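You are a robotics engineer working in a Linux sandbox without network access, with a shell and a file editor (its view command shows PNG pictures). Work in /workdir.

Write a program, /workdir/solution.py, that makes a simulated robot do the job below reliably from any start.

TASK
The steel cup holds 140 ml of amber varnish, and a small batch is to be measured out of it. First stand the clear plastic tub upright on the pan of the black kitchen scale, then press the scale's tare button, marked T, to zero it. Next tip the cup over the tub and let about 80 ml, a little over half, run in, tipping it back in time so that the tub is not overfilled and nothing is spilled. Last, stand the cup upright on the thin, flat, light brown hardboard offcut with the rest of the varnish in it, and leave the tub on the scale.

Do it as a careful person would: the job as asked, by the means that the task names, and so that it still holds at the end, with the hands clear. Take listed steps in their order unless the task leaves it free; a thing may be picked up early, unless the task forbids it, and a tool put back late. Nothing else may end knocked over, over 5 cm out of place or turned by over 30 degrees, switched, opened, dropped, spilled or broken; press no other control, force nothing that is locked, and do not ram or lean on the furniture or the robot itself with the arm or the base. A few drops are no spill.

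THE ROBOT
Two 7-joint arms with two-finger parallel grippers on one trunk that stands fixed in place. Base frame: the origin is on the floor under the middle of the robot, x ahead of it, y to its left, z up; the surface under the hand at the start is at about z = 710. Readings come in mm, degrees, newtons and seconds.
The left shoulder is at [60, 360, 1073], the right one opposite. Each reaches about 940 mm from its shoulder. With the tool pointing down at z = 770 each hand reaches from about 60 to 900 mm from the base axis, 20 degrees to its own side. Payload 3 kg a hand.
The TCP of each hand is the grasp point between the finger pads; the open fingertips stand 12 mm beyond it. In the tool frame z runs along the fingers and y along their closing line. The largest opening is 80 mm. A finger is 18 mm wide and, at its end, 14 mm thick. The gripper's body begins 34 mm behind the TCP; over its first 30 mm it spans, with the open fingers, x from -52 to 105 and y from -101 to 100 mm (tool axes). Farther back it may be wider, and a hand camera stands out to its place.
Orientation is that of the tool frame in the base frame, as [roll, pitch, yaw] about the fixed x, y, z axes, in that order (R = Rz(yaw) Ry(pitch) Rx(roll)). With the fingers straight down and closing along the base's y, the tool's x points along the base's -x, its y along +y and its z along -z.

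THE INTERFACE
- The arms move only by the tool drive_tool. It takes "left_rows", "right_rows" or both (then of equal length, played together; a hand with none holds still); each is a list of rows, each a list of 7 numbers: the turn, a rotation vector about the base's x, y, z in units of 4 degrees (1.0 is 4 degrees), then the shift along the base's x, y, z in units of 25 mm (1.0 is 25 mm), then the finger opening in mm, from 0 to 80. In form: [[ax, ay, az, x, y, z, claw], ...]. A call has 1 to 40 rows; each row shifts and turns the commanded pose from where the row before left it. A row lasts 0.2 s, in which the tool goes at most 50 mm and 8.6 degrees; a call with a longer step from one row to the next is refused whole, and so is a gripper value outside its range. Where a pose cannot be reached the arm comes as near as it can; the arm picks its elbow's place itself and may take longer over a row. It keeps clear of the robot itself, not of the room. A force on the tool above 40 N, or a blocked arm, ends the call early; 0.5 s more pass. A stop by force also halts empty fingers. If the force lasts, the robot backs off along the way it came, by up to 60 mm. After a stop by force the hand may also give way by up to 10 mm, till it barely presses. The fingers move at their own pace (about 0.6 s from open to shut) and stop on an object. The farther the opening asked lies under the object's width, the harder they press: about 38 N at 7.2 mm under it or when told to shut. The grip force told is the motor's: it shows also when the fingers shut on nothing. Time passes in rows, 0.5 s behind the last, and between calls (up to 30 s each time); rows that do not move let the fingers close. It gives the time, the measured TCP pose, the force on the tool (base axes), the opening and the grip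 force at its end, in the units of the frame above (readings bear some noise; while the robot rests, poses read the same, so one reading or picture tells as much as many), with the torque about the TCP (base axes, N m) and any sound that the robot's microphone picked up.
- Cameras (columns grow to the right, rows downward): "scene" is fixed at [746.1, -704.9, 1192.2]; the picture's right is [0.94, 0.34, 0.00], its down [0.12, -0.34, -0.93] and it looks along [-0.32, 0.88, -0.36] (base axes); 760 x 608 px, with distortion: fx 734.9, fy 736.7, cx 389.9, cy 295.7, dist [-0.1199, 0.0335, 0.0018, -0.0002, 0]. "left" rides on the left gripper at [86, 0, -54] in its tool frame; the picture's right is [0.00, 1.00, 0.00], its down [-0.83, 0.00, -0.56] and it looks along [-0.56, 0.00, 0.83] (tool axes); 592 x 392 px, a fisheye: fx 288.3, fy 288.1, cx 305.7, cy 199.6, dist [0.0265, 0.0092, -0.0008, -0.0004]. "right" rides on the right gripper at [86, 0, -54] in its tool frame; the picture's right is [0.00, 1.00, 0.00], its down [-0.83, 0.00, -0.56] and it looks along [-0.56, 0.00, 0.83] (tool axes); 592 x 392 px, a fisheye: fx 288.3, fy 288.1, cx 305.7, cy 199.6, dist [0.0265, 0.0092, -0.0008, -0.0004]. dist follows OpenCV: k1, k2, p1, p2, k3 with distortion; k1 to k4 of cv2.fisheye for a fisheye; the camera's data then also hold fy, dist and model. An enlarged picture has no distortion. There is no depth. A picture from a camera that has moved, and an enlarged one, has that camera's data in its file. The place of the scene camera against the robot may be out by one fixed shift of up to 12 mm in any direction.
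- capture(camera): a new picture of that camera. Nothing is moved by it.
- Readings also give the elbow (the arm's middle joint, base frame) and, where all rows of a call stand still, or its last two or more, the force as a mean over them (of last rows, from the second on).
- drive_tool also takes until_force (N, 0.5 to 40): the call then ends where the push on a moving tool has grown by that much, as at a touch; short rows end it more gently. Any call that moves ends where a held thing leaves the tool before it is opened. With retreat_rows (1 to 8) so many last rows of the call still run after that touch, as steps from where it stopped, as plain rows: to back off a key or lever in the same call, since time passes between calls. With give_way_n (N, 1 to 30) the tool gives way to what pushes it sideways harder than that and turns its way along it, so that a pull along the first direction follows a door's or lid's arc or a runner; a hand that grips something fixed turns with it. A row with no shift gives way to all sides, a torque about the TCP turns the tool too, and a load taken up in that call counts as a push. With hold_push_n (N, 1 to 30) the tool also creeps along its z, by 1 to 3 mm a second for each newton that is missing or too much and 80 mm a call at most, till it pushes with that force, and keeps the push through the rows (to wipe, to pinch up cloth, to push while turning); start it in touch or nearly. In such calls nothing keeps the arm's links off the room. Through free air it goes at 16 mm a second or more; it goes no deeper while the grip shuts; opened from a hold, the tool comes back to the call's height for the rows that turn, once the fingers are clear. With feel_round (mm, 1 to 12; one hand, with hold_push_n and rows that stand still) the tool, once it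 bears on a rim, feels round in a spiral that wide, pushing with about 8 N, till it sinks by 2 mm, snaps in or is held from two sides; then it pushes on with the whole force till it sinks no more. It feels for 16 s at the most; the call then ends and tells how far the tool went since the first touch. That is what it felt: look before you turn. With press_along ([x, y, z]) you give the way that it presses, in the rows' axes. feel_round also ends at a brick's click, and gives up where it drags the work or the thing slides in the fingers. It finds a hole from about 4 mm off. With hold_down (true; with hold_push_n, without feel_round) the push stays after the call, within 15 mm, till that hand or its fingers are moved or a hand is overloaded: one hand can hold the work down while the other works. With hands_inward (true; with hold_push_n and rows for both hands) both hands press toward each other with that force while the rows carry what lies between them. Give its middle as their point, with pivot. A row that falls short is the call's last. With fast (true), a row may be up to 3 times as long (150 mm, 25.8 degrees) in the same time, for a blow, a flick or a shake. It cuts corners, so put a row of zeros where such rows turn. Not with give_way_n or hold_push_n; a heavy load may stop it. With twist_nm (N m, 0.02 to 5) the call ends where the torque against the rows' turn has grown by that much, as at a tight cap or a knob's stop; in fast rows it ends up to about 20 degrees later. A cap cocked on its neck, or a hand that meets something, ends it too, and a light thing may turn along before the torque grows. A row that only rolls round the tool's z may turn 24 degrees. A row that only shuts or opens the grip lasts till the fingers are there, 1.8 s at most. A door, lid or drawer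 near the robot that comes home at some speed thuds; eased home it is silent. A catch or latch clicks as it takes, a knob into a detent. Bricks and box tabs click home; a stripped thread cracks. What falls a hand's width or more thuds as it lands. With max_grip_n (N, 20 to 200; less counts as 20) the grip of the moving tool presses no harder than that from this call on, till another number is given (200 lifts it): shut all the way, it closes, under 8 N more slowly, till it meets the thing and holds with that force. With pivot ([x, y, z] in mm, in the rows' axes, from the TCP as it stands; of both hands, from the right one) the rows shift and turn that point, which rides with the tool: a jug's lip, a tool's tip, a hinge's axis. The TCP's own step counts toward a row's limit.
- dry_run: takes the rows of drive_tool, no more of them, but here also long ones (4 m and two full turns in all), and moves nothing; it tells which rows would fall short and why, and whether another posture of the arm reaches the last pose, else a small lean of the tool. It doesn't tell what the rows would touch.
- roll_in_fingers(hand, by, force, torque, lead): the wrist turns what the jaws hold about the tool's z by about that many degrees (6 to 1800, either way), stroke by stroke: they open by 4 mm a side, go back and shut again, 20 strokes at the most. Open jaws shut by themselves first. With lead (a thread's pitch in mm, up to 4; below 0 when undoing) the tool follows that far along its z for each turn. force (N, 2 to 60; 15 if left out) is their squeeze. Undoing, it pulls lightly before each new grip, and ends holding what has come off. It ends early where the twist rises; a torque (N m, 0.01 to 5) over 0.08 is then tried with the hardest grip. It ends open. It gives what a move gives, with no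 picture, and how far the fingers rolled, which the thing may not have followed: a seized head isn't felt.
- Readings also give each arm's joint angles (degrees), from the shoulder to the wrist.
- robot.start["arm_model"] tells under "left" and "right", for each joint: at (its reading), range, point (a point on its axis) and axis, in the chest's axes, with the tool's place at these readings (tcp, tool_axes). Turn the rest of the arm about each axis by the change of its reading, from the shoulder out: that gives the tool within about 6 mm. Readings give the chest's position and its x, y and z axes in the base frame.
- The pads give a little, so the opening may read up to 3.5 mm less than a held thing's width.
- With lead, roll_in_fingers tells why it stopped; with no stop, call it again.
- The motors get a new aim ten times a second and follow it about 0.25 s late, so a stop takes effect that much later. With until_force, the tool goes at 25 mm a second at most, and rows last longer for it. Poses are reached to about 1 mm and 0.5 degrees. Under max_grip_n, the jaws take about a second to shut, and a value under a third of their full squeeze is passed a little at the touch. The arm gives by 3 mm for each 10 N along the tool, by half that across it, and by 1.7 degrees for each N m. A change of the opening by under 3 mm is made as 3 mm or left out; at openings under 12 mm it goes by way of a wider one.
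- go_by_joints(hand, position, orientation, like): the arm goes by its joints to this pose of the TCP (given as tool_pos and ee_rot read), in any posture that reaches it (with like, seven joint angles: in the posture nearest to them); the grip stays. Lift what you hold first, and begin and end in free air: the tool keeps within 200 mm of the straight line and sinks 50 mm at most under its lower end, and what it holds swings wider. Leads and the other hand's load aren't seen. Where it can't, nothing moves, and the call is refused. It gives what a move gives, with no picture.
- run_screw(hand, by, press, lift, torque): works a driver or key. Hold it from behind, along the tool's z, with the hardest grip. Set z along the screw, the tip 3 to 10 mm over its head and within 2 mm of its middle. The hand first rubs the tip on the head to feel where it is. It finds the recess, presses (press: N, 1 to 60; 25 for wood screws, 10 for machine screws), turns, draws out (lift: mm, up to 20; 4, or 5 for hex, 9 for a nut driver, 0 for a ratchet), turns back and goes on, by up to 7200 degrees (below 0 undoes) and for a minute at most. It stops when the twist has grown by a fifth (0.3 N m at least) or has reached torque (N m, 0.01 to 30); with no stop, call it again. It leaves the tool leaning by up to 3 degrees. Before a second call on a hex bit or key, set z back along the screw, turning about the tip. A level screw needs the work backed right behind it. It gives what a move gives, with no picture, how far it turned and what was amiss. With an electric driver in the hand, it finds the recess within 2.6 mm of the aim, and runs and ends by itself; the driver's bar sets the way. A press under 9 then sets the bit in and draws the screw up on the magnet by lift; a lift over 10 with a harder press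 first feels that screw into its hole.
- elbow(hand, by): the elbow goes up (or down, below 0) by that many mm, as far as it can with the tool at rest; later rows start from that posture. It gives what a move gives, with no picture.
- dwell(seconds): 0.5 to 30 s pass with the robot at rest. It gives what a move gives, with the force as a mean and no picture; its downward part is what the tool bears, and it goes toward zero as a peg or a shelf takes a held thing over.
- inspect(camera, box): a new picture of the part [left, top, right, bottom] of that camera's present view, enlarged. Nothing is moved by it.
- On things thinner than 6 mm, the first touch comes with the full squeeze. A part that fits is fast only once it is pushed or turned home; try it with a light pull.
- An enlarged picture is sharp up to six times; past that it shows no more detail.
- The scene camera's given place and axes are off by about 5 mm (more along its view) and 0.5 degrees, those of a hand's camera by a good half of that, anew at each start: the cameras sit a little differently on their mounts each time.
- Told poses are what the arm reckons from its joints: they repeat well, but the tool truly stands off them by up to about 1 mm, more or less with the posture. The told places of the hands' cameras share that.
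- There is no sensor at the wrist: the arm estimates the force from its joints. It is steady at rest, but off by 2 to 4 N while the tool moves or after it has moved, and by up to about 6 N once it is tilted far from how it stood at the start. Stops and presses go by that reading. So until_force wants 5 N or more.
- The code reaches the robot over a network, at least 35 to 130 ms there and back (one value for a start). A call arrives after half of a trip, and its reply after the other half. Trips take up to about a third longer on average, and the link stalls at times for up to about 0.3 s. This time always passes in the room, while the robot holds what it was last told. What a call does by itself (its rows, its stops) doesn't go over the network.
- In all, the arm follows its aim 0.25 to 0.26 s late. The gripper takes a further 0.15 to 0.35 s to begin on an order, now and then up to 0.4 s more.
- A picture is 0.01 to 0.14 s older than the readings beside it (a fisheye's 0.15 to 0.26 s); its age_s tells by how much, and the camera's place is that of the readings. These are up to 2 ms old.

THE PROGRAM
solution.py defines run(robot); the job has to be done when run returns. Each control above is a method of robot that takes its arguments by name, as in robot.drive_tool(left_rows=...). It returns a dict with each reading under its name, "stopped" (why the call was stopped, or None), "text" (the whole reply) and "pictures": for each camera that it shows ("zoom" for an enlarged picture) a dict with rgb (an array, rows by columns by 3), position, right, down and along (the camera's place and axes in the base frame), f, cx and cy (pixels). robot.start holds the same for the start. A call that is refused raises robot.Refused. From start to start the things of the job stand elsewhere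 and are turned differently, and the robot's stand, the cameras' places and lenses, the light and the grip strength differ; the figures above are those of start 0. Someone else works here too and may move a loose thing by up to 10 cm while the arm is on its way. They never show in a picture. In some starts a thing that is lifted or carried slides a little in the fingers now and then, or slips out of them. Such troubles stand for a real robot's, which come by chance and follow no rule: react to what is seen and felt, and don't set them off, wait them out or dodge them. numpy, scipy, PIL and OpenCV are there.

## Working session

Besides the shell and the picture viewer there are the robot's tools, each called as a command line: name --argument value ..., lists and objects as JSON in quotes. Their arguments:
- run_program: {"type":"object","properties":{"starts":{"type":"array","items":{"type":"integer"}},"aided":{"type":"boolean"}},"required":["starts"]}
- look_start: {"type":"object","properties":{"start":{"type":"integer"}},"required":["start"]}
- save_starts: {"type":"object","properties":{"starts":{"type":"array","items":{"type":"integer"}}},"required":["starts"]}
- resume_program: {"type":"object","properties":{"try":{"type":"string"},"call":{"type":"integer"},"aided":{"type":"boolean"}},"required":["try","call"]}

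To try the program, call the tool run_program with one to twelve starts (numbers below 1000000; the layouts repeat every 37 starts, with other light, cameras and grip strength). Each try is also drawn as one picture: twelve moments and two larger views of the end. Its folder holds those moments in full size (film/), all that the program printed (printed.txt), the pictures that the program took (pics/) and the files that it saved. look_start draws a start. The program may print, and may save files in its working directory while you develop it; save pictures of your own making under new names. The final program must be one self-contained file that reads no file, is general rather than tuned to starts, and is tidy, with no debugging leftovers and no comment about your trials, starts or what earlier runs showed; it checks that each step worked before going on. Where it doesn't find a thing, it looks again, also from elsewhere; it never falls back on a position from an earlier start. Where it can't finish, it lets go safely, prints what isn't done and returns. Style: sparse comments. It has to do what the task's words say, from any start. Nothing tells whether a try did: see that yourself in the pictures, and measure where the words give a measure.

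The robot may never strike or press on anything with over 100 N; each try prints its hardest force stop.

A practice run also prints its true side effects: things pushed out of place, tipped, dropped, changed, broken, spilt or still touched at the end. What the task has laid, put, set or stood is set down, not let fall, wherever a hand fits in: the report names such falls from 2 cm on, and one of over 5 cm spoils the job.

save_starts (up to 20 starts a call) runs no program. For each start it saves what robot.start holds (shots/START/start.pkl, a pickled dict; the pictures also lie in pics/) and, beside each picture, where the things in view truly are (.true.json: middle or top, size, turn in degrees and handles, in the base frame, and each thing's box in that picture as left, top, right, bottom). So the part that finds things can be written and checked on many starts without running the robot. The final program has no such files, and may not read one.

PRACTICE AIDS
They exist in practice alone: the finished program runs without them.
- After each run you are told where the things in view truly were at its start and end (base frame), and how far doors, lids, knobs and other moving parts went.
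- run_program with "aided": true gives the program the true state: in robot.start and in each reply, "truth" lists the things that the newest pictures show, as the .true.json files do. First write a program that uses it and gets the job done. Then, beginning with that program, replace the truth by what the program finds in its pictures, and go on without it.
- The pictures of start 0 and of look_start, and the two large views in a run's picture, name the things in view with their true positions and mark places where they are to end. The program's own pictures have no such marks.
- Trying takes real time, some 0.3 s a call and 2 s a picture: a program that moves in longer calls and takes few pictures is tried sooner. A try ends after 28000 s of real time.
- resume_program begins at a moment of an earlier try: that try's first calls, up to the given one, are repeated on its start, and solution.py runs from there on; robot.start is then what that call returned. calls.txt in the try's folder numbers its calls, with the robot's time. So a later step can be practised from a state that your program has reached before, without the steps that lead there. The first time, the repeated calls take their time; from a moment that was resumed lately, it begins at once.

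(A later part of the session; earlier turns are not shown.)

View /tmp/a.jpg

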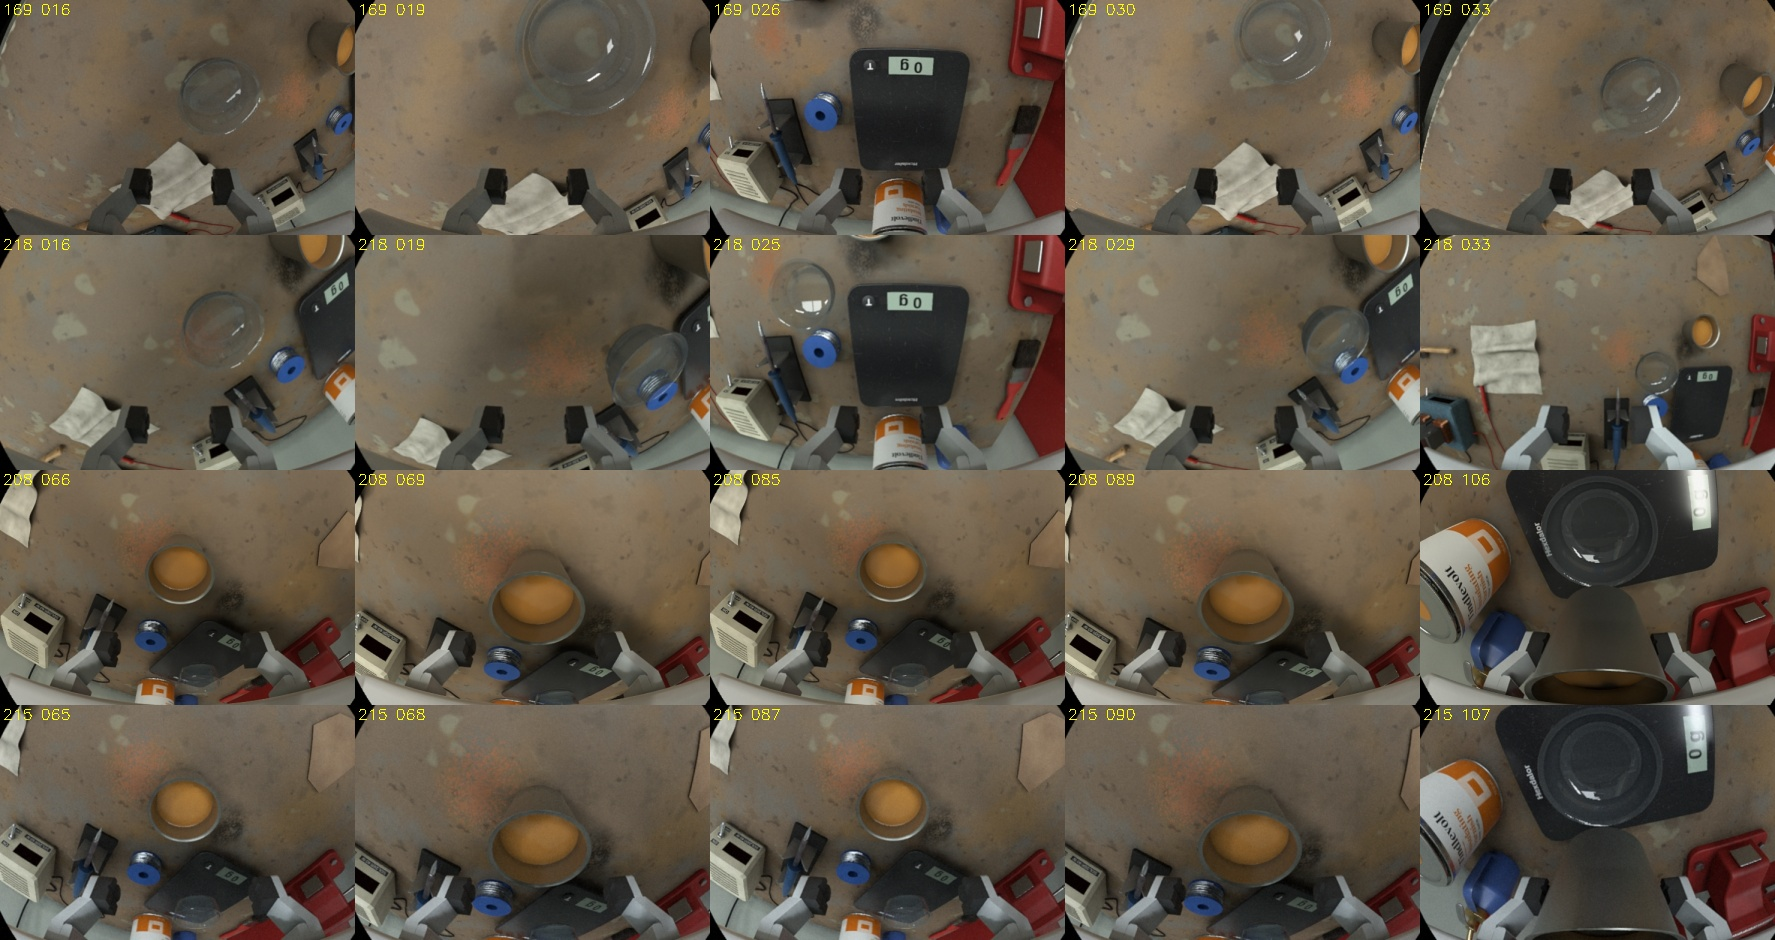

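```bash
cd /workdir; sed -n 54,66p runs/038_start208/calls.txt | tr '\n' ';'; echo; sed -n 54,66p runs/038_start215/calls.txt | tr '\n' ';'; cat > solution.py <<'E'
def run(robot):
    print(robot.start['clock'], robot.start['left_tool_pos'], robot.start['left_width'], robot.start['stopped'])
E
```

```text
54 84.3 s drive_tool;55 85.4 s dwell;56 85.5 s capture;57 86.4 s drive_tool;58 89.9 s drive_tool;59 91.7 s drive_tool;60 94.7 s drive_tool;61 95.5 s drive_tool;62 97.2 s drive_tool;63 99.8 s drive_tool;64 101.2 s drive_tool;65 102.8 s drive_tool;66 103.7 s drive_tool;
54 80.8 s drive_tool;55 81.9 s dwell;56 82.0 s capture;57 82.8 s drive_tool;58 86.3 s drive_tool;59 88.4 s drive_tool;60 91.8 s drive_tool;61 92.6 s drive_tool;62 94.0 s drive_tool;63 96.7 s drive_tool;64 98.3 s drive_tool;65 99.9 s drive_tool;66 100.8 s drive_tool;
```

resume_program --try "038_start208" --call 60

```text
start 208: the program ran to its end; ended at 95 s after 0 calls; force stops 0; side effects: varnish cup is still touched; picture: runs/039_start208/film.png
truly, at the start (base frame, mm): clear plastic tub middle [506.0, -290.0, 732.0], turned 62.0 degrees; kitchen scale pan top [768.0, 20.0, 728.0], turned -90.0 degrees; kitchen scale tare button middle [664.0, -35.0, 729.0], slid to -0.0 (shut 0.0, open 2.0); steel varnish cup middle [582.0, -158.0, 742.0], turned -168.0 degrees; hardboard offcut middle [375.0, 63.0, 712.0], turned -136.0 degrees; vice jaw middle [582.0, 300.0, 780.0], slid to 0.0 (shut 0.0, open 80.0); kitchen scale middle [750.0, 20.0, 719.0], turned -90.0 degrees; vice screw bar middle [582.0, 375.0, 756.0], turned to 0.0 degrees (shut 0.0, open 200.0); cotton rag middle [623.0, -483.0, 715.0], its own corners [[708.0, -383.0, 711.0], [531.0, -389.0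, 714.0], [532.0, -581.0, 713.0], [714.0, -580.0, 712.0]], 87% lying open; paint brush middle [830.0, 260.0, 718.0], turned -177.0 degrees; lid middle [950.0, 10.0, 829.0], turned -90.0 degrees; reel of solder middle [735.0, -115.0, 725.0], turned 180.0 degrees; soldering station switch middle [793.0, -362.0, 744.0], turned to -22.0 degrees (shut -22.0, open 22.0)
truly, at the end (base frame, mm): clear plastic tub middle [776.0, 24.0, 750.0], turned 48.0 degrees; kitchen scale pan top [768.0, 20.0, 728.0], turned -90.0 degrees; kitchen scale tare button middle [664.0, -35.0, 729.0], slid to -0.0 (shut 0.0, open 2.0); steel varnish cup middle [583.0, -158.0, 830.0], turned -171.0 degrees; hardboard offcut middle [375.0, 63.0, 712.0], turned -136.0 degrees; reel of solder middle [735.0, -115.0, 725.0], turned 180.0 degrees; soldering iron rest middle [790.0, -205.0, 737.0], turned 180.0 degrees; soldering iron middle [777.0, -205.0, 752.0], turned 180.0 degrees; kitchen scale middle [750.0, 20.0, 719.0], turned -90.0 degrees; soldering station switch middle [793.0, -362.0, 744.0], turned to -22.0 degrees (shut -22.0, open 22.0); soldering station middle [870.0, -330.0, 752.0], turned 180.0 degrees; cotton rag middle [623.0, -483.0, 715.0], its own corners [[708.0, -383.0, 711.0], [531.0, -389.0, 714.0], [532.0, -581.0, 713.0], [714.0, -580.0, 712.0]], 87% lying open; lid middle [950.0, 10.0, 829.0], turned -90.0 degrees; tin of insulating varnish middle [950.0, 10.0, 768.0], turned -90.0 degrees; soldering iron lead middle [998.0, -199.0, 717.0]; red test prod middle [705.0, -560.0, 718.0], turned 180.0 degrees
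truly, parts that move: kitchen scale tare button slides from 0 (shut) to 2 (open) mm: -0 at the start, -0 to 1.5 on the way, -0 at the end; vice jaw slides from 0 (shut) to 80 (open) mm: 0 at the start, 0 to 0 on the way, 0 at the end; vice screw bar turns from 0 (shut) to 200 (open) degrees: 0 at the start, 0 to 0 on the way, 0 at the end; soldering station switch turns from -22 (shut) to 22 (open) degrees: -22 at the start, -22 to -22 on the way, -22 at the end; lab oven heat dial turns from 0 (shut) to 270 (open) degrees: -0 at the start, -0 to -0 on the way, -0 at the end
94.7 [582.4, -158.7, 844.5] 66.7 None
```

resume_program --try "038_start215" --call 60

```text
start 215: the program ran to its end; ended at 92 s after 0 calls; force stops 0; side effects: varnish cup is still touched; picture: runs/040_start215/film.png
truly, at the start (base frame, mm): clear plastic tub middle [614.0, -268.0, 732.0], turned 90.0 degrees; kitchen scale pan top [718.0, 70.0, 728.0], turned -90.0 degrees; kitchen scale tare button middle [614.0, 15.0, 729.0], slid to -0.0 (shut 0.0, open 2.0); steel varnish cup middle [536.0, -89.0, 742.0], turned -134.0 degrees; hardboard offcut middle [328.0, 46.0, 712.0], turned -95.0 degrees; cotton rag middle [573.0, -433.0, 715.0], its own corners [[658.0, -333.0, 711.0], [481.0, -339.0, 714.0], [482.0, -531.0, 713.0], [665.0, -529.0, 712.0]], 87% lying open; soldering station switch middle [743.0, -312.0, 744.0], turned to -22.0 degrees (shut -22.0, open 22.0); kitchen scale middle [700.0, 70.0, 719.0], turned -90.0 degrees; vice jaw middle [532.0, 350.0, 780.0], slid to 0.0 (shut 0.0, open 80.0); lid middle [900.0, 60.0, 829.0], turned -90.0 degrees; red test prod middle [655.0, -510.0, 718.0], turned 180.0 degrees; soldering iron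 middle [727.0, -155.0, 752.0], turned 180.0 degrees; soldering iron rest middle [740.0, -155.0, 737.0], turned 180.0 degrees; soldering station middle [820.0, -280.0, 752.0], turned 180.0 degrees; reel of solder middle [685.0, -65.0, 725.0], turned -180.0 degrees; paint brush middle [780.0, 310.0, 718.0], turned -177.0 degrees
truly, at the end (base frame, mm): clear plastic tub middle [715.0, 69.0, 750.0], turned 76.0 degrees; kitchen scale pan top [718.0, 70.0, 728.0], turned -90.0 degrees; kitchen scale tare button middle [614.0, 15.0, 729.0], slid to -0.0 (shut 0.0, open 2.0); steel varnish cup middle [536.0, -89.0, 825.0], turned -135.0 degrees; hardboard offcut middle [328.0, 46.0, 712.0], turned -95.0 degrees; reel of solder middle [685.0, -65.0, 725.0], turned -180.0 degrees; soldering iron rest middle [740.0, -155.0, 737.0], turned 180.0 degrees; soldering iron middle [727.0, -155.0, 752.0], turned 180.0 degrees; kitchen scale middle [700.0, 70.0, 719.0], turned -90.0 degrees; soldering station switch middle [743.0, -312.0, 744.0], turned to -22.0 degrees (shut -22.0, open 22.0); cotton rag middle [573.0, -433.0, 715.0], its own corners [[658.0, -333.0, 711.0], [481.0, -339.0, 714.0], [482.0, -531.0, 713.0], [665.0, -529.0, 712.0]], 87% lying open; soldering station middle [820.0, -280.0, 752.0], turned 180.0 degrees; lid middle [900.0, 60.0, 829.0], turned -90.0 degrees; red test prod middle [655.0, -510.0, 718.0], turned 180.0 degrees; tin of insulating varnish middle [900.0, 60.0, 768.0], turned -90.0 degrees; wire brush middle [548.0, -738.0, 724.0], turned -94.0 degrees
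truly, parts that move: kitchen scale tare button slides from 0 (shut) to 2 (open) mm: -0 at the start, -0 to 1.3 on the way, -0 at the end; soldering station switch turns from -22 (shut) to 22 (open) degrees: -22 at the start, -22 to -22 on the way, -22 at the end; vice jaw slides from 0 (shut) to 80 (open) mm: 0 at the start, 0 to 0 on the way, 0 at the end; vice screw bar turns from 0 (shut) to 200 (open) degrees: 0 at the start, 0 to 0 on the way, 0 at the end
91.8 [535.3, -89.5, 844.5] 69.7 None
```

```bash
cd /workdir; cp dev/main.py solution.py; cmp solution.py runs/038_start169/solution.py && echo same
```

```text
same
```

run_program --starts '[297,298,300,301,303,304,307,309,314,320,323,328]'

```text
start 297: the program ran to its end; ended at 230 s after 177 calls; force stops 0; side effects: none; picture: runs/041_start297/film.png
truly, at the start (base frame, mm): clear plastic tub middle [530.0, -260.0, 732.0], turned -134.0 degrees; kitchen scale pan top [768.0, 70.0, 728.0], turned -90.0 degrees; kitchen scale tare button middle [664.0, 15.0, 729.0], slid to -0.0 (shut 0.0, open 2.0); steel varnish cup middle [492.0, -35.0, 742.0], turned 149.0 degrees; hardboard offcut middle [310.0, 105.0, 712.0], turned 87.0 degrees; vice jaw middle [582.0, 350.0, 780.0], slid to 0.0 (shut 0.0, open 80.0); kitchen scale middle [750.0, 70.0, 719.0], turned -90.0 degrees; vice screw bar middle [582.0, 425.0, 756.0], turned to 0.0 degrees (shut 0.0, open 200.0); cotton rag middle [623.0, -433.0, 715.0], its own corners [[708.0, -333.0, 711.0], [531.0, -339.0, 714.0], [532.0, -531.0, 713.0], [714.0, -530.0, 712.0]], 87% lying open; reel of solder middle [735.0, -65.0, 725.0], turned 180.0 degrees; paint brush middle [830.0, 310.0, 718.0], turned -177.0 degrees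; lid middle [950.0, 60.0, 829.0], turned -90.0 degrees
truly, at the end (base frame, mm): clear plastic tub middle [765.0, 70.0, 750.0], turned -148.0 degrees; kitchen scale pan top [768.0, 70.0, 728.0], turned -90.0 degrees; kitchen scale tare button middle [664.0, 15.0, 729.0], slid to -0.0 (shut 0.0, open 2.0); steel varnish cup middle [302.0, 99.0, 745.0], turned 149.0 degrees; hardboard offcut middle [310.0, 105.0, 712.0], turned 87.0 degrees; vice jaw middle [582.0, 350.0, 780.0], slid to 0.0 (shut 0.0, open 80.0); vice screw bar middle [582.0, 425.0, 756.0], turned to 0.0 degrees (shut 0.0, open 200.0); cotton rag middle [623.0, -433.0, 715.0], its own corners [[708.0, -333.0, 711.0], [531.0, -339.0, 714.0], [532.0, -531.0, 713.0], [714.0, -530.0, 712.0]], 87% lying open; red test prod middle [705.0, -510.0, 718.0], turned 180.0 degrees
truly, parts that move: kitchen scale tare button slides from 0 (shut) to 2 (open) mm: -0 at the start, -0 to 1.4 on the way, -0 at the end; vice jaw slides from 0 (shut) to 80 (open) mm: 0 at the start, 0 to 0 on the way, 0 at the end; vice screw bar turns from 0 (shut) to 200 (open) degrees: 0 at the start, 0 to 0 on the way, 0 at the end; soldering station switch turns from -22 (shut) to 22 (open) degrees: -22 at the start, -22 to -22 on the way, -22 at the end
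Done: the tub holds 92 g, about 71 ml.

start 298: the program ran to its end; ended at 254 s after 202 calls; force stops 0; side effects: none; picture: runs/041_start298/film.png
truly, at the start (base frame, mm): clear plastic tub middle [552.0, -112.0, 732.0], turned -64.0 degrees; kitchen scale pan top [768.0, 120.0, 728.0], turned -90.0 degrees; kitchen scale tare button middle [664.0, 65.0, 729.0], slid to -0.0 (shut 0.0, open 2.0); steel varnish cup middle [514.0, 15.0, 742.0], turned -177.0 degrees; hardboard offcut middle [332.0, 210.0, 712.0], turned -126.0 degrees; vice jaw middle [582.0, 400.0, 780.0], slid to 0.0 (shut 0.0, open 80.0); cotton rag middle [623.0, -383.0, 715.0], its own corners [[708.0, -283.0, 711.0], [531.0, -289.0, 714.0], [532.0, -481.0, 713.0], [714.0, -480.0, 712.0]], 87% lying open; vice screw bar middle [582.0, 475.0, 756.0], turned to 0.0 degrees (shut 0.0, open 200.0); kitchen scale middle [750.0, 120.0, 719.0], turned -90.0 degrees; soldering station switch middle [793.0, -262.0, 744.0], turned to -22.0 degrees (shut -22.0, open 22.0); soldering iron middle [777.0, -105.0, 752.0], turned 180.0 degrees; reel of solder middle [735.0, -15.0, 725.0], turned 180.0 degrees; red test prod middle [705.0, -460.0, 718.0], turned 180.0 degrees; paint brush middle [830.0, 360.0, 718.0], turned -177.0 degrees; soldering iron rest middle [790.0, -105.0, 737.0], turned 180.0 degrees; soldering station middle [870.0, -230.0, 752.0], turned 180.0 degrees
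truly, at the end (base frame, mm): clear plastic tub middle [764.0, 119.0, 750.0], turned -86.0 degrees; kitchen scale pan top [768.0, 120.0, 728.0], turned -90.0 degrees; kitchen scale tare button middle [664.0, 65.0, 729.0], slid to -0.0 (shut 0.0, open 2.0); steel varnish cup middle [340.0, 210.0, 745.0], turned 150.0 degrees; hardboard offcut middle [332.0, 210.0, 712.0], turned -126.0 degrees; vice jaw middle [582.0, 400.0, 780.0], slid to 0.0 (shut 0.0, open 80.0); vice screw bar middle [582.0, 475.0, 756.0], turned to 0.0 degrees (shut 0.0, open 200.0); cotton rag middle [623.0, -383.0, 715.0], its own corners [[708.0, -283.0, 711.0], [531.0, -289.0, 714.0], [532.0, -481.0, 713.0], [714.0, -480.0, 712.0]], 87% lying open; wire brush middle [598.0, -689.0, 724.0], turned -94.0 degrees; red test prod middle [705.0, -460.0, 718.0], turned 180.0 degrees
truly, parts that move: kitchen scale tare button slides from 0 (shut) to 2 (open) mm: -0 at the start, -0 to 1.6 on the way, -0 at the end; vice jaw slides from 0 (shut) to 80 (open) mm: 0 at the start, 0 to 0 on the way, 0 at the end; vice screw bar turns from 0 (shut) to 200 (open) degrees: 0 at the start, 0 to 0 on the way, 0 at the end; soldering station switch turns from -22 (shut) to 22 (open) degrees: -22 at the start, -22 to -22 on the way, -22 at the end
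Done: the tub holds 93 g, about 72 ml.

start 300: the program ran to its end; ended at 225 s after 180 calls; force stops 0; side effects: none; picture: runs/041_start300/film.png
truly, at the start (base frame, mm): clear plastic tub middle [530.0, -165.0, 732.0], turned 75.0 degrees; kitchen scale pan top [718.0, 70.0, 728.0], turned -90.0 degrees; kitchen scale tare button middle [614.0, 15.0, 729.0], slid to -0.0 (shut 0.0, open 2.0); steel varnish cup middle [451.0, -33.0, 742.0], turned 118.0 degrees; hardboard offcut middle [329.0, 150.0, 712.0], turned 59.0 degrees; vice jaw middle [532.0, 350.0, 780.0], slid to 0.0 (shut 0.0, open 80.0); soldering station switch middle [743.0, -312.0, 744.0], turned to -22.0 degrees (shut -22.0, open 22.0); soldering iron middle [727.0, -155.0, 752.0], turned 180.0 degrees; vice screw bar middle [532.0, 425.0, 756.0], turned to 0.0 degrees (shut 0.0, open 200.0); cotton rag middle [573.0, -433.0, 715.0], its own corners [[658.0, -333.0, 711.0], [481.0, -339.0, 714.0], [482.0, -531.0, 713.0], [664.0, -529.0, 712.0]], 87% lying open; soldering iron rest middle [740.0, -155.0, 737.0], turned 180.0 degrees; paint brush middle [780.0, 310.0, 718.0], turned -177.0 degrees; soldering station middle [820.0, -280.0, 752.0], turned 180.0 degrees; reel of solder middle [685.0, -65.0, 725.0], turned 180.0 degrees; kitchen scale middle [700.0, 70.0, 719.0], turned -90.0 degrees; lid middle [900.0, 60.0, 829.0], turned -90.0 degrees
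truly, at the end (base frame, mm): clear plastic tub middle [715.0, 67.0, 750.0], turned 61.0 degrees; kitchen scale pan top [718.0, 70.0, 728.0], turned -90.0 degrees; kitchen scale tare button middle [614.0, 15.0, 729.0], slid to -0.0 (shut 0.0, open 2.0); steel varnish cup middle [319.0, 147.0, 745.0], turned 117.0 degrees; hardboard offcut middle [329.0, 150.0, 712.0], turned 59.0 degrees; vice jaw middle [532.0, 350.0, 780.0], slid to 0.0 (shut 0.0, open 80.0); vice screw bar middle [532.0, 425.0, 756.0], turned to 0.0 degrees (shut 0.0, open 200.0); cotton rag middle [573.0, -433.0, 715.0], its own corners [[658.0, -333.0, 711.0], [481.0, -339.0, 714.0], [482.0, -531.0, 713.0], [664.0, -529.0, 712.0]], 87% lying open; lab oven heat dial middle [572.0, 740.0, 972.0], turned to -0.0 degrees (shut 0.0, open 270.0); red test prod middle [655.0, -510.0, 718.0], turned 180.0 degrees; wire brush middle [548.0, -739.0, 724.0], turned -94.0 degrees
truly, parts that move: kitchen scale tare button slides from 0 (shut) to 2 (open) mm: -0 at the start, -0 to 1.5 on the way, -0 at the end; vice jaw slides from 0 (shut) to 80 (open) mm: 0 at the start, 0 to 0 on the way, 0 at the end; soldering station switch turns from -22 (shut) to 22 (open) degrees: -22 at the start, -22 to -22 on the way, -22 at the end; vice screw bar turns from 0 (shut) to 200 (open) degrees: 0 at the start, 0 to 0 on the way, 0 at the end; lab oven heat dial turns from 0 (shut) to 270 (open) degrees: -0 at the start, -0 to -0 on the way, -0 at the end
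Done: the tub holds 92 g, about 71 ml.

start 301: the program ran to its end; ended at 237 s after 184 calls; force stops 0; side effects: none; picture: runs/041_start301/film.png
truly, at the start (base frame, mm): clear plastic tub middle [575.0, -144.0, 732.0], turned -113.0 degrees; kitchen scale pan top [768.0, 70.0, 728.0], turned -90.0 degrees; kitchen scale tare button middle [664.0, 15.0, 729.0], slid to -0.0 (shut 0.0, open 2.0); steel varnish cup middle [574.0, -12.0, 742.0], turned 138.0 degrees; hardboard offcut middle [364.0, 287.0, 712.0], turned -18.0 degrees; vice jaw middle [582.0, 350.0, 780.0], slid to 0.0 (shut 0.0, open 80.0); soldering station switch middle [793.0, -312.0, 744.0], turned to -22.0 degrees (shut -22.0, open 22.0); cotton rag middle [623.0, -433.0, 715.0], its own corners [[708.0, -333.0, 711.0], [531.0, -339.0, 714.0], [532.0, -531.0, 713.0], [715.0, -529.0, 712.0]], 87% lying open; vice screw bar middle [582.0, 425.0, 756.0], turned to 0.0 degrees (shut 0.0, open 200.0); soldering iron middle [777.0, -155.0, 752.0], turned 180.0 degrees; soldering station middle [870.0, -280.0, 752.0], turned 180.0 degrees; red test prod middle [705.0, -510.0, 718.0], turned 180.0 degrees; soldering iron rest middle [790.0, -155.0, 737.0], turned 180.0 degrees; reel of solder middle [735.0, -65.0, 725.0], turned -180.0 degrees
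truly, at the end (base frame, mm): clear plastic tub middle [763.0, 68.0, 750.0], turned -126.0 degrees; kitchen scale pan top [768.0, 70.0, 728.0], turned -90.0 degrees; kitchen scale tare button middle [664.0, 15.0, 729.0], slid to -0.0 (shut 0.0, open 2.0); steel varnish cup middle [360.0, 295.0, 745.0], turned 138.0 degrees; hardboard offcut middle [364.0, 287.0, 712.0], turned -18.0 degrees; vice jaw middle [582.0, 350.0, 780.0], slid to 0.0 (shut 0.0, open 80.0); vice screw bar middle [582.0, 425.0, 756.0], turned to 0.0 degrees (shut 0.0, open 200.0); cotton rag middle [623.0, -433.0, 715.0], its own corners [[708.0, -333.0, 711.0], [531.0, -339.0, 714.0], [532.0, -531.0, 713.0], [715.0, -529.0, 712.0]], 87% lying open; red test prod middle [705.0, -510.0, 718.0], turned 180.0 degrees
truly, parts that move: kitchen scale tare button slides from 0 (shut) to 2 (open) mm: -0 at the start, -0 to 1.4 on the way, -0 at the end; vice jaw slides from 0 (shut) to 80 (open) mm: 0 at the start, 0 to 0 on the way, 0 at the end; soldering station switch turns from -22 (shut) to 22 (open) degrees: -22 at the start, -22 to -22 on the way, -22 at the end; vice screw bar turns from 0 (shut) to 200 (open) degrees: 0 at the start, 0 to 0 on the way, 0 at the end; lab oven heat dial turns from 0 (shut) to 270 (open) degrees: -0 at the start, -0 to -0 on the way, -0 at the end
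Done: the tub holds 92 g, about 71 ml.

start 303: the program ran to its end; ended at 239 s after 187 calls; force stops 0; side effects: none; picture: runs/041_start303/film.png
truly, at the start (base frame, mm): clear plastic tub middle [552.0, -186.0, 732.0], turned -77.0 degrees; kitchen scale pan top [718.0, 70.0, 728.0], turned -90.0 degrees; kitchen scale tare button middle [614.0, 15.0, 729.0], slid to -0.0 (shut 0.0, open 2.0); steel varnish cup middle [464.0, -36.0, 742.0], turned -46.0 degrees; hardboard offcut middle [324.0, 274.0, 712.0], turned -157.0 degrees; soldering iron middle [727.0, -155.0, 752.0], turned 180.0 degrees; reel of solder middle [685.0, -65.0, 725.0], turned 180.0 degrees; soldering station switch middle [743.0, -312.0, 744.0], turned to -22.0 degrees (shut -22.0, open 22.0); soldering iron rest middle [740.0, -155.0, 737.0], turned 180.0 degrees; vice jaw middle [532.0, 350.0, 780.0], slid to 0.0 (shut 0.0, open 80.0); soldering station middle [820.0, -280.0, 752.0], turned 180.0 degrees; cotton rag middle [573.0, -433.0, 715.0], its own corners [[658.0, -333.0, 711.0], [481.0, -339.0, 714.0], [482.0, -531.0, 713.0], [664.0, -529.0, 712.0]], 87% lying open; kitchen scale middle [700.0, 70.0, 719.0], turned -90.0 degrees; lid middle [900.0, 60.0, 829.0], turned -90.0 degrees; vice screw bar middle [532.0, 425.0, 756.0], turned to 0.0 degrees (shut 0.0, open 200.0); paint brush middle [780.0, 310.0, 718.0], turned -177.0 degrees
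truly, at the end (base frame, mm): clear plastic tub middle [716.0, 66.0, 750.0], turned -90.0 degrees; kitchen scale pan top [718.0, 70.0, 728.0], turned -90.0 degrees; kitchen scale tare button middle [614.0, 15.0, 729.0], slid to -0.0 (shut 0.0, open 2.0); steel varnish cup middle [331.0, 268.0, 745.0], turned -97.0 degrees; hardboard offcut middle [324.0, 274.0, 712.0], turned -157.0 degrees; vice jaw middle [532.0, 350.0, 780.0], slid to 0.0 (shut 0.0, open 80.0); vice screw bar middle [532.0, 425.0, 756.0], turned to 0.0 degrees (shut 0.0, open 200.0); cotton rag middle [573.0, -433.0, 715.0], its own corners [[658.0, -333.0, 711.0], [481.0, -339.0, 714.0], [482.0, -531.0, 713.0], [664.0, -529.0, 712.0]], 87% lying open; red test prod middle [655.0, -510.0, 718.0], turned 180.0 degrees; wire brush middle [548.0, -739.0, 724.0], turned -94.0 degrees
truly, parts that move: kitchen scale tare button slides from 0 (shut) to 2 (open) mm: -0 at the start, -0 to 1.4 on the way, -0 at the end; soldering station switch turns from -22 (shut) to 22 (open) degrees: -22 at the start, -22 to -22 on the way, -22 at the end; vice jaw slides from 0 (shut) to 80 (open) mm: 0 at the start, 0 to 0 on the way, 0 at the end; vice screw bar turns from 0 (shut) to 200 (open) degrees: 0 at the start, 0 to 0 on the way, 0 at the end; lab oven heat dial turns from 0 (shut) to 270 (open) degrees: -0 at the start, -0 to -0 on the way, -0 at the end
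Done: the tub holds 92 g, about 71 ml.

start 304: the program ran to its end; ended at 245 s after 200 calls; force stops 0; side effects: none; picture: runs/041_start304/film.png
truly, at the start (base frame, mm): clear plastic tub middle [522.0, -257.0, 732.0], turned -175.0 degrees; kitchen scale pan top [718.0, 20.0, 728.0], turned -90.0 degrees; kitchen scale tare button middle [614.0, -35.0, 729.0], slid to -0.0 (shut 0.0, open 2.0); steel varnish cup middle [519.0, -49.0, 742.0], turned 4.0 degrees; hardboard offcut middle [300.0, 201.0, 712.0], turned 52.0 degrees; vice jaw middle [532.0, 300.0, 780.0], slid to 0.0 (shut 0.0, open 80.0); cotton rag middle [573.0, -483.0, 715.0], its own corners [[658.0, -383.0, 711.0], [481.0, -389.0, 714.0], [482.0, -581.0, 713.0], [664.0, -579.0, 712.0]], 87% lying open; soldering station switch middle [743.0, -362.0, 744.0], turned to -22.0 degrees (shut -22.0, open 22.0); vice screw bar middle [532.0, 375.0, 756.0], turned to 0.0 degrees (shut 0.0, open 200.0); soldering iron middle [727.0, -205.0, 752.0], turned 180.0 degrees; kitchen scale middle [700.0, 20.0, 719.0], turned -90.0 degrees; reel of solder middle [685.0, -115.0, 725.0], turned 180.0 degrees; soldering iron rest middle [740.0, -205.0, 737.0], turned 180.0 degrees; paint brush middle [780.0, 260.0, 718.0], turned -177.0 degrees; soldering station middle [820.0, -330.0, 752.0], turned 180.0 degrees; lid middle [900.0, 10.0, 829.0], turned -90.0 degrees
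truly, at the end (base frame, mm): clear plastic tub middle [715.0, 18.0, 750.0], turned 174.0 degrees; kitchen scale pan top [718.0, 20.0, 728.0], turned -90.0 degrees; kitchen scale tare button middle [614.0, -35.0, 729.0], slid to -0.0 (shut 0.0, open 2.0); steel varnish cup middle [288.0, 198.0, 745.0], turned -65.0 degrees; hardboard offcut middle [300.0, 201.0, 712.0], turned 52.0 degrees; vice screw bar middle [532.0, 375.0, 756.0], turned to 0.0 degrees (shut 0.0, open 200.0); vice jaw middle [532.0, 300.0, 780.0], slid to 0.0 (shut 0.0, open 80.0); lab oven heat dial middle [572.0, 690.0, 972.0], turned to -0.0 degrees (shut 0.0, open 270.0); cotton rag middle [573.0, -483.0, 715.0], its own corners [[658.0, -383.0, 711.0], [481.0, -389.0, 714.0], [482.0, -581.0, 713.0], [664.0, -579.0, 712.0]], 87% lying open; red test prod middle [655.0, -560.0, 718.0], turned 180.0 degrees; soldering station switch middle [743.0, -362.0, 744.0], turned to -22.0 degrees (shut -22.0, open 22.0)
truly, parts that move: kitchen scale tare button slides from 0 (shut) to 2 (open) mm: -0 at the start, -0 to 1.5 on the way, -0 at the end; vice jaw slides from 0 (shut) to 80 (open) mm: 0 at the start, 0 to 0 on the way, 0 at the end; soldering station switch turns from -22 (shut) to 22 (open) degrees: -22 at the start, -22 to -22 on the way, -22 at the end; vice screw bar turns from 0 (shut) to 200 (open) degrees: 0 at the start, 0 to 0 on the way, 0 at the end; lab oven heat dial turns from 0 (shut) to 270 (open) degrees: -0 at the start, -0 to -0 on the way, -0 at the end
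Done: the tub holds 93 g, about 72 ml.

start 307: the program ran to its end; ended at 241 s after 188 calls; force stops 0; side effects: none; picture: runs/041_start307/film.png
truly, at the start (base frame, mm): clear plastic tub middle [453.0, -46.0, 732.0], turned -89.0 degrees; kitchen scale pan top [718.0, 120.0, 728.0], turned -90.0 degrees; kitchen scale tare button middle [614.0, 65.0, 729.0], slid to -0.0 (shut 0.0, open 2.0); steel varnish cup middle [545.0, -158.0, 742.0], turned -146.0 degrees; hardboard offcut middle [360.0, 285.0, 712.0], turned 40.0 degrees; vice jaw middle [532.0, 400.0, 780.0], slid to 0.0 (shut 0.0, open 80.0); vice screw bar middle [532.0, 475.0, 756.0], turned to 0.0 degrees (shut 0.0, open 200.0); kitchen scale middle [700.0, 120.0, 719.0], turned -90.0 degrees; reel of solder middle [685.0, -15.0, 725.0], turned 180.0 degrees; soldering iron middle [727.0, -105.0, 752.0], turned 180.0 degrees; soldering iron rest middle [740.0, -105.0, 737.0], turned 180.0 degrees; soldering station switch middle [743.0, -262.0, 744.0], turned to -22.0 degrees (shut -22.0, open 22.0); cotton rag middle [573.0, -383.0, 715.0], its own corners [[658.0, -283.0, 711.0], [481.0, -289.0, 714.0], [482.0, -481.0, 713.0], [664.0, -479.0, 712.0]], 87% lying open; paint brush middle [780.0, 360.0, 718.0], turned -177.0 degrees; soldering station middle [820.0, -230.0, 752.0], turned 180.0 degrees
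truly, at the end (base frame, mm): clear plastic tub middle [715.0, 115.0, 750.0], turned -106.0 degrees; kitchen scale pan top [718.0, 120.0, 728.0], turned -90.0 degrees; kitchen scale tare button middle [614.0, 65.0, 729.0], slid to -0.0 (shut 0.0, open 2.0); steel varnish cup middle [352.0, 287.0, 745.0], turned -145.0 degrees; hardboard offcut middle [360.0, 285.0, 712.0], turned 40.0 degrees; vice jaw middle [532.0, 400.0, 780.0], slid to 0.0 (shut 0.0, open 80.0); vice screw bar middle [532.0, 475.0, 756.0], turned to 0.0 degrees (shut 0.0, open 200.0); cotton rag middle [573.0, -383.0, 715.0], its own corners [[658.0, -283.0, 711.0], [481.0, -289.0, 714.0], [482.0, -481.0, 713.0], [664.0, -479.0, 712.0]], 87% lying open; lab oven heat dial middle [572.0, 790.0, 972.0], turned to -0.0 degrees (shut 0.0, open 270.0); red test prod middle [655.0, -460.0, 718.0], turned 180.0 degrees; wire brush middle [548.0, -689.0, 724.0], turned -94.0 degrees; growler switch middle [668.0, -696.0, 744.0], turned to -22.0 degrees (shut -22.0, open 22.0)
truly, parts that move: kitchen scale tare button slides from 0 (shut) to 2 (open) mm: -0 at the start, -0 to 1.4 on the way, -0 at the end; vice jaw slides from 0 (shut) to 80 (open) mm: 0 at the start, 0 to 0 on the way, 0 at the end; vice screw bar turns from 0 (shut) to 200 (open) degrees: 0 at the start, 0 to 0 on the way, 0 at the end; soldering station switch turns from -22 (shut) to 22 (open) degrees: -22 at the start, -22 to -22 on the way, -22 at the end; lab oven heat dial turns from 0 (shut) to 270 (open) degrees: -0 at the start, -0 to -0 on the way, -0 at the end; growler switch turns from -22 (shut) to 22 (open) degrees: -22 at the start, -22 to -22 on the way, -22 at the end
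Done: the tub holds 93 g, about 72 ml.

start 309: the program ran to its end; ended at 219 s after 178 calls; force stops 0; side effects: none; picture: runs/041_start309/film.png
truly, at the start (base frame, mm): clear plastic tub middle [468.0, -205.0, 732.0], turned 178.0 degrees; kitchen scale pan top [718.0, 120.0, 728.0], turned -90.0 degrees; kitchen scale tare button middle [614.0, 65.0, 729.0], slid to -0.0 (shut 0.0, open 2.0); steel varnish cup middle [519.0, 77.0, 742.0], turned -180.0 degrees; hardboard offcut middle [381.0, 254.0, 712.0], turned -179.0 degrees; vice jaw middle [532.0, 400.0, 780.0], slid to 0.0 (shut 0.0, open 80.0); cotton rag middle [573.0, -383.0, 715.0], its own corners [[658.0, -283.0, 711.0], [481.0, -289.0, 714.0], [482.0, -481.0, 713.0], [664.0, -479.0, 712.0]], 87% lying open; soldering station switch middle [743.0, -262.0, 744.0], turned to -22.0 degrees (shut -22.0, open 22.0); soldering iron middle [727.0, -105.0, 752.0], turned 180.0 degrees; reel of solder middle [685.0, -15.0, 725.0], turned 180.0 degrees; soldering iron rest middle [740.0, -105.0, 737.0], turned 180.0 degrees; vice screw bar middle [532.0, 475.0, 756.0], turned to 0.0 degrees (shut 0.0, open 200.0); kitchen scale middle [700.0, 120.0, 719.0], turned -90.0 degrees; soldering station middle [820.0, -230.0, 752.0], turned 180.0 degrees; red test prod middle [655.0, -460.0, 718.0], turned 180.0 degrees
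truly, at the end (base frame, mm): clear plastic tub middle [715.0, 117.0, 750.0], turned 159.0 degrees; kitchen scale pan top [718.0, 120.0, 728.0], turned -90.0 degrees; kitchen scale tare button middle [614.0, 65.0, 729.0], slid to -0.0 (shut 0.0, open 2.0); steel varnish cup middle [387.0, 245.0, 745.0], turned -179.0 degrees; hardboard offcut middle [381.0, 254.0, 712.0], turned -179.0 degrees; vice jaw middle [532.0, 400.0, 780.0], slid to 0.0 (shut 0.0, open 80.0); vice screw bar middle [532.0, 475.0, 756.0], turned to 0.0 degrees (shut 0.0, open 200.0); cotton rag middle [573.0, -383.0, 715.0], its own corners [[658.0, -283.0, 711.0], [481.0, -289.0, 714.0], [482.0, -481.0, 713.0], [664.0, -479.0, 712.0]], 87% lying open; red test prod middle [655.0, -460.0, 718.0], turned 180.0 degrees; wire brush middle [548.0, -689.0, 724.0], turned -94.0 degrees; growler switch middle [668.0, -696.0, 744.0], turned to -22.0 degrees (shut -22.0, open 22.0)
truly, parts that move: kitchen scale tare button slides from 0 (shut) to 2 (open) mm: -0 at the start, -0 to 1.6 on the way, -0 at the end; vice jaw slides from 0 (shut) to 80 (open) mm: 0 at the start, 0 to 0 on the way, 0 at the end; soldering station switch turns from -22 (shut) to 22 (open) degrees: -22 at the start, -22 to -22 on the way, -22 at the end; vice screw bar turns from 0 (shut) to 200 (open) degrees: 0 at the start, 0 to 0 on the way, 0 at the end; growler switch turns from -22 (shut) to 22 (open) degrees: -22 at the start, -22 to -22 on the way, -22 at the end
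Done: the tub holds 92 g, about 71 ml.

start 314: the program ran to its end; ended at 221 s after 177 calls; force stops 0; side effects: none; picture: runs/041_start314/film.png
truly, at the start (base frame, mm): clear plastic tub middle [447.0, -256.0, 732.0], turned 44.0 degrees; kitchen scale pan top [718.0, 20.0, 728.0], turned -90.0 degrees; kitchen scale tare button middle [614.0, -35.0, 729.0], slid to -0.0 (shut 0.0, open 2.0); steel varnish cup middle [468.0, -120.0, 742.0], turned -18.0 degrees; hardboard offcut middle [371.0, 119.0, 712.0], turned -40.0 degrees; vice jaw middle [532.0, 300.0, 780.0], slid to 0.0 (shut 0.0, open 80.0); lid middle [900.0, 10.0, 829.0], turned -90.0 degrees; kitchen scale middle [700.0, 20.0, 719.0], turned -90.0 degrees; paint brush middle [780.0, 260.0, 718.0], turned -177.0 degrees; soldering iron middle [727.0, -205.0, 752.0], turned 180.0 degrees; reel of solder middle [685.0, -115.0, 725.0], turned 180.0 degrees; cotton rag middle [573.0, -483.0, 715.0], its own corners [[658.0, -383.0, 711.0], [481.0, -389.0, 714.0], [482.0, -581.0, 713.0], [664.0, -579.0, 712.0]], 87% lying open; soldering station switch middle [743.0, -362.0, 744.0], turned to -22.0 degrees (shut -22.0, open 22.0); oil can middle [950.0, 170.0, 803.0], turned -120.0 degrees; tin of insulating varnish middle [900.0, 10.0, 768.0], turned -90.0 degrees; vice screw bar middle [532.0, 375.0, 756.0], turned to 0.0 degrees (shut 0.0, open 200.0)
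truly, at the end (base frame, mm): clear plastic tub middle [715.0, 17.0, 750.0], turned 29.0 degrees; kitchen scale pan top [718.0, 20.0, 728.0], turned -90.0 degrees; kitchen scale tare button middle [614.0, -35.0, 729.0], slid to -0.0 (shut 0.0, open 2.0); steel varnish cup middle [371.0, 128.0, 745.0], turned -17.0 degrees; hardboard offcut middle [371.0, 119.0, 712.0], turned -40.0 degrees; vice screw bar middle [532.0, 375.0, 756.0], turned to 0.0 degrees (shut 0.0, open 200.0); vice jaw middle [532.0, 300.0, 780.0], slid to 0.0 (shut 0.0, open 80.0); lab oven heat dial middle [572.0, 690.0, 972.0], turned to -0.0 degrees (shut 0.0, open 270.0); cotton rag middle [573.0, -483.0, 715.0], its own corners [[658.0, -383.0, 711.0], [481.0, -389.0, 714.0], [482.0, -581.0, 713.0], [664.0, -579.0, 712.0]], 87% lying open; red test prod middle [655.0, -560.0, 718.0], turned 180.0 degrees; soldering station switch middle [743.0, -362.0, 744.0], turned to -22.0 degrees (shut -22.0, open 22.0)
truly, parts that move: kitchen scale tare button slides from 0 (shut) to 2 (open) mm: -0 at the start, -0 to 1.4 on the way, -0 at the end; vice jaw slides from 0 (shut) to 80 (open) mm: 0 at the start, 0 to 0 on the way, 0 at the end; soldering station switch turns from -22 (shut) to 22 (open) degrees: -22 at the start, -22 to -22 on the way, -22 at the end; vice screw bar turns from 0 (shut) to 200 (open) degrees: 0 at the start, 0 to 0 on the way, 0 at the end; lab oven heat dial turns from 0 (shut) to 270 (open) degrees: -0 at the start, -0 to -0 on the way, -0 at the end
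Done: the tub holds 92 g, about 71 ml.

start 320: the program ran to its end; ended at 234 s after 177 calls; force stops 0; side effects: none; picture: runs/041_start320/film.png
truly, at the start (base frame, mm): clear plastic tub middle [518.0, -238.0, 732.0], turned -70.0 degrees; kitchen scale pan top [718.0, 70.0, 728.0], turned -90.0 degrees; kitchen scale tare button middle [614.0, 15.0, 729.0], slid to -0.0 (shut 0.0, open 2.0); steel varnish cup middle [484.0, -49.0, 742.0], turned 172.0 degrees; hardboard offcut middle [271.0, 139.0, 712.0], turned -79.0 degrees; vice jaw middle [532.0, 350.0, 780.0], slid to 0.0 (shut 0.0, open 80.0); kitchen scale middle [700.0, 70.0, 719.0], turned -90.0 degrees; lid middle [900.0, 60.0, 829.0], turned -90.0 degrees; paint brush middle [780.0, 310.0, 718.0], turned -177.0 degrees; vice screw bar middle [532.0, 425.0, 756.0], turned to 0.0 degrees (shut 0.0, open 200.0); reel of solder middle [685.0, -65.0, 725.0], turned 180.0 degrees; tin of insulating varnish middle [900.0, 60.0, 768.0], turned -90.0 degrees; cotton rag middle [573.0, -433.0, 715.0], its own corners [[658.0, -333.0, 711.0], [481.0, -339.0, 714.0], [482.0, -531.0, 713.0], [664.0, -529.0, 712.0]], 87% lying open; oil can middle [950.0, 220.0, 803.0], turned -120.0 degrees; soldering station switch middle [743.0, -312.0, 744.0], turned to -22.0 degrees (shut -22.0, open 22.0); soldering iron middle [727.0, -155.0, 752.0], turned 180.0 degrees
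truly, at the end (base frame, mm): clear plastic tub middle [715.0, 67.0, 750.0], turned -81.0 degrees; kitchen scale pan top [718.0, 70.0, 728.0], turned -90.0 degrees; kitchen scale tare button middle [614.0, 15.0, 729.0], slid to -0.0 (shut 0.0, open 2.0); steel varnish cup middle [276.0, 145.0, 745.0], turned 136.0 degrees; hardboard offcut middle [271.0, 139.0, 712.0], turned -79.0 degrees; vice jaw middle [532.0, 350.0, 780.0], slid to 0.0 (shut 0.0, open 80.0); vice screw bar middle [532.0, 425.0, 756.0], turned to 0.0 degrees (shut 0.0, open 200.0); cotton rag middle [573.0, -433.0, 715.0], its own corners [[658.0, -333.0, 711.0], [481.0, -339.0, 714.0], [482.0, -531.0, 713.0], [664.0, -529.0, 712.0]], 87% lying open; lab oven heat dial middle [572.0, 740.0, 972.0], turned to -0.0 degrees (shut 0.0, open 270.0); red test prod middle [655.0, -510.0, 718.0], turned 180.0 degrees; wire brush middle [548.0, -739.0, 724.0], turned -94.0 degrees
truly, parts that move: kitchen scale tare button slides from 0 (shut) to 2 (open) mm: -0 at the start, -0 to 1.4 on the way, -0 at the end; vice jaw slides from 0 (shut) to 80 (open) mm: 0 at the start, 0 to 0 on the way, 0 at the end; vice screw bar turns from 0 (shut) to 200 (open) degrees: 0 at the start, 0 to 0 on the way, 0 at the end; soldering station switch turns from -22 (shut) to 22 (open) degrees: -22 at the start, -22 to -22 on the way, -22 at the end; lab oven heat dial turns from 0 (shut) to 270 (open) degrees: -0 at the start, -0 to -0 on the way, -0 at the end
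Done: the tub holds 92 g, about 71 ml.

start 323: the program ran to its end; ended at 232 s after 187 calls; force stops 0; side effects: none; picture: runs/041_start323/film.png
truly, at the start (base frame, mm): clear plastic tub middle [448.0, -260.0, 732.0], turned 70.0 degrees; kitchen scale pan top [718.0, 70.0, 728.0], turned -90.0 degrees; kitchen scale tare button middle [614.0, 15.0, 729.0], slid to -0.0 (shut 0.0, open 2.0); steel varnish cup middle [586.0, -74.0, 742.0], turned -77.0 degrees; hardboard offcut middle [266.0, 112.0, 712.0], turned 6.0 degrees; vice jaw middle [532.0, 350.0, 780.0], slid to 0.0 (shut 0.0, open 80.0); kitchen scale middle [700.0, 70.0, 719.0], turned -90.0 degrees; vice screw bar middle [532.0, 425.0, 756.0], turned to 0.0 degrees (shut 0.0, open 200.0); cotton rag middle [573.0, -433.0, 715.0], its own corners [[658.0, -333.0, 711.0], [481.0, -339.0, 714.0], [482.0, -531.0, 713.0], [664.0, -529.0, 712.0]], 87% lying open; reel of solder middle [685.0, -65.0, 725.0], turned 180.0 degrees; lid middle [900.0, 60.0, 829.0], turned -90.0 degrees; paint brush middle [780.0, 310.0, 718.0], turned -177.0 degrees; soldering station switch middle [743.0, -312.0, 744.0], turned to -22.0 degrees (shut -22.0, open 22.0)
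truly, at the end (base frame, mm): clear plastic tub middle [715.0, 67.0, 750.0], turned 55.0 degrees; kitchen scale pan top [718.0, 70.0, 728.0], turned -90.0 degrees; kitchen scale tare button middle [614.0, 15.0, 729.0], slid to -0.0 (shut 0.0, open 2.0); steel varnish cup middle [260.0, 117.0, 745.0], turned -76.0 degrees; hardboard offcut middle [266.0, 112.0, 712.0], turned 6.0 degrees; vice jaw middle [532.0, 350.0, 780.0], slid to 0.0 (shut 0.0, open 80.0); vice screw bar middle [532.0, 425.0, 756.0], turned to 0.0 degrees (shut 0.0, open 200.0); cotton rag middle [573.0, -433.0, 715.0], its own corners [[658.0, -333.0, 711.0], [481.0, -339.0, 714.0], [482.0, -531.0, 713.0], [664.0, -529.0, 712.0]], 87% lying open; lab oven heat dial middle [572.0, 740.0, 972.0], turned to -0.0 degrees (shut 0.0, open 270.0); red test prod middle [655.0, -510.0, 718.0], turned 180.0 degrees; wire brush middle [548.0, -739.0, 724.0], turned -94.0 degrees
truly, parts that move: kitchen scale tare button slides from 0 (shut) to 2 (open) mm: -0 at the start, -0 to 1.4 on the way, -0 at the end; vice jaw slides from 0 (shut) to 80 (open) mm: 0 at the start, 0 to 0 on the way, 0 at the end; vice screw bar turns from 0 (shut) to 200 (open) degrees: 0 at the start, 0 to 0 on the way, 0 at the end; soldering station switch turns from -22 (shut) to 22 (open) degrees: -22 at the start, -22 to -22 on the way, -22 at the end; lab oven heat dial turns from 0 (shut) to 270 (open) degrees: -0 at the start, -0 to -0 on the way, -0 at the end
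Done: the tub holds 93 g, about 72 ml.

start 328: the program ran to its end; ended at 218 s after 172 calls; force stops 0; side effects: none; picture: runs/041_start328/film.png
truly, at the start (base frame, mm): clear plastic tub middle [519.0, -252.0, 732.0], turned -70.0 degrees; kitchen scale pan top [718.0, 70.0, 728.0], turned -90.0 degrees; kitchen scale tare button middle [614.0, 15.0, 729.0], slid to -0.0 (shut 0.0, open 2.0); steel varnish cup middle [444.0, -19.0, 742.0], turned -9.0 degrees; hardboard offcut middle [368.0, 270.0, 712.0], turned -33.0 degrees; vice jaw middle [532.0, 350.0, 780.0], slid to 0.0 (shut 0.0, open 80.0); soldering station switch middle [743.0, -312.0, 744.0], turned to -22.0 degrees (shut -22.0, open 22.0); cotton rag middle [573.0, -433.0, 715.0], its own corners [[658.0, -333.0, 711.0], [481.0, -339.0, 714.0], [482.0, -531.0, 713.0], [665.0, -529.0, 712.0]], 87% lying open; vice screw bar middle [532.0, 425.0, 756.0], turned to 0.0 degrees (shut 0.0, open 200.0); soldering station middle [820.0, -280.0, 752.0], turned 180.0 degrees; soldering iron middle [727.0, -155.0, 752.0], turned 180.0 degrees; red test prod middle [655.0, -510.0, 718.0], turned 180.0 degrees; paint brush middle [780.0, 310.0, 718.0], turned -177.0 degrees; soldering iron rest middle [740.0, -155.0, 737.0], turned 180.0 degrees; kitchen scale middle [700.0, 70.0, 719.0], turned -90.0 degrees; reel of solder middle [685.0, -65.0, 725.0], turned -180.0 degrees
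truly, at the end (base frame, mm): clear plastic tub middle [716.0, 68.0, 750.0], turned -87.0 degrees; kitchen scale pan top [718.0, 70.0, 728.0], turned -90.0 degrees; kitchen scale tare button middle [614.0, 15.0, 729.0], slid to -0.0 (shut 0.0, open 2.0); steel varnish cup middle [367.0, 278.0, 745.0], turned -10.0 degrees; hardboard offcut middle [368.0, 270.0, 712.0], turned -33.0 degrees; vice jaw middle [532.0, 350.0, 780.0], slid to 0.0 (shut 0.0, open 80.0); vice screw bar middle [532.0, 425.0, 756.0], turned to 0.0 degrees (shut 0.0, open 200.0); cotton rag middle [573.0, -433.0, 715.0], its own corners [[658.0, -333.0, 711.0], [481.0, -339.0, 714.0], [482.0, -531.0, 713.0], [665.0, -529.0, 712.0]], 87% lying open; lab oven heat dial middle [572.0, 740.0, 972.0], turned to -0.0 degrees (shut 0.0, open 270.0); red test prod middle [655.0, -510.0, 718.0], turned 180.0 degrees; wire brush middle [548.0, -738.0, 724.0], turned -94.0 degrees
truly, parts that move: kitchen scale tare button slides from 0 (shut) to 2 (open) mm: -0 at the start, -0 to 1.4 on the way, -0 at the end; vice jaw slides from 0 (shut) to 80 (open) mm: 0 at the start, 0 to 0 on the way, 0 at the end; soldering station switch turns from -22 (shut) to 22 (open) degrees: -22 at the start, -22 to -22 on the way, -22 at the end; vice screw bar turns from 0 (shut) to 200 (open) degrees: 0 at the start, 0 to 0 on the way, 0 at the end; lab oven heat dial turns from 0 (shut) to 270 (open) degrees: -0 at the start, -0 to -0 on the way, -0 at the end
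Done: the tub holds 92 g, about 71 ml.
```

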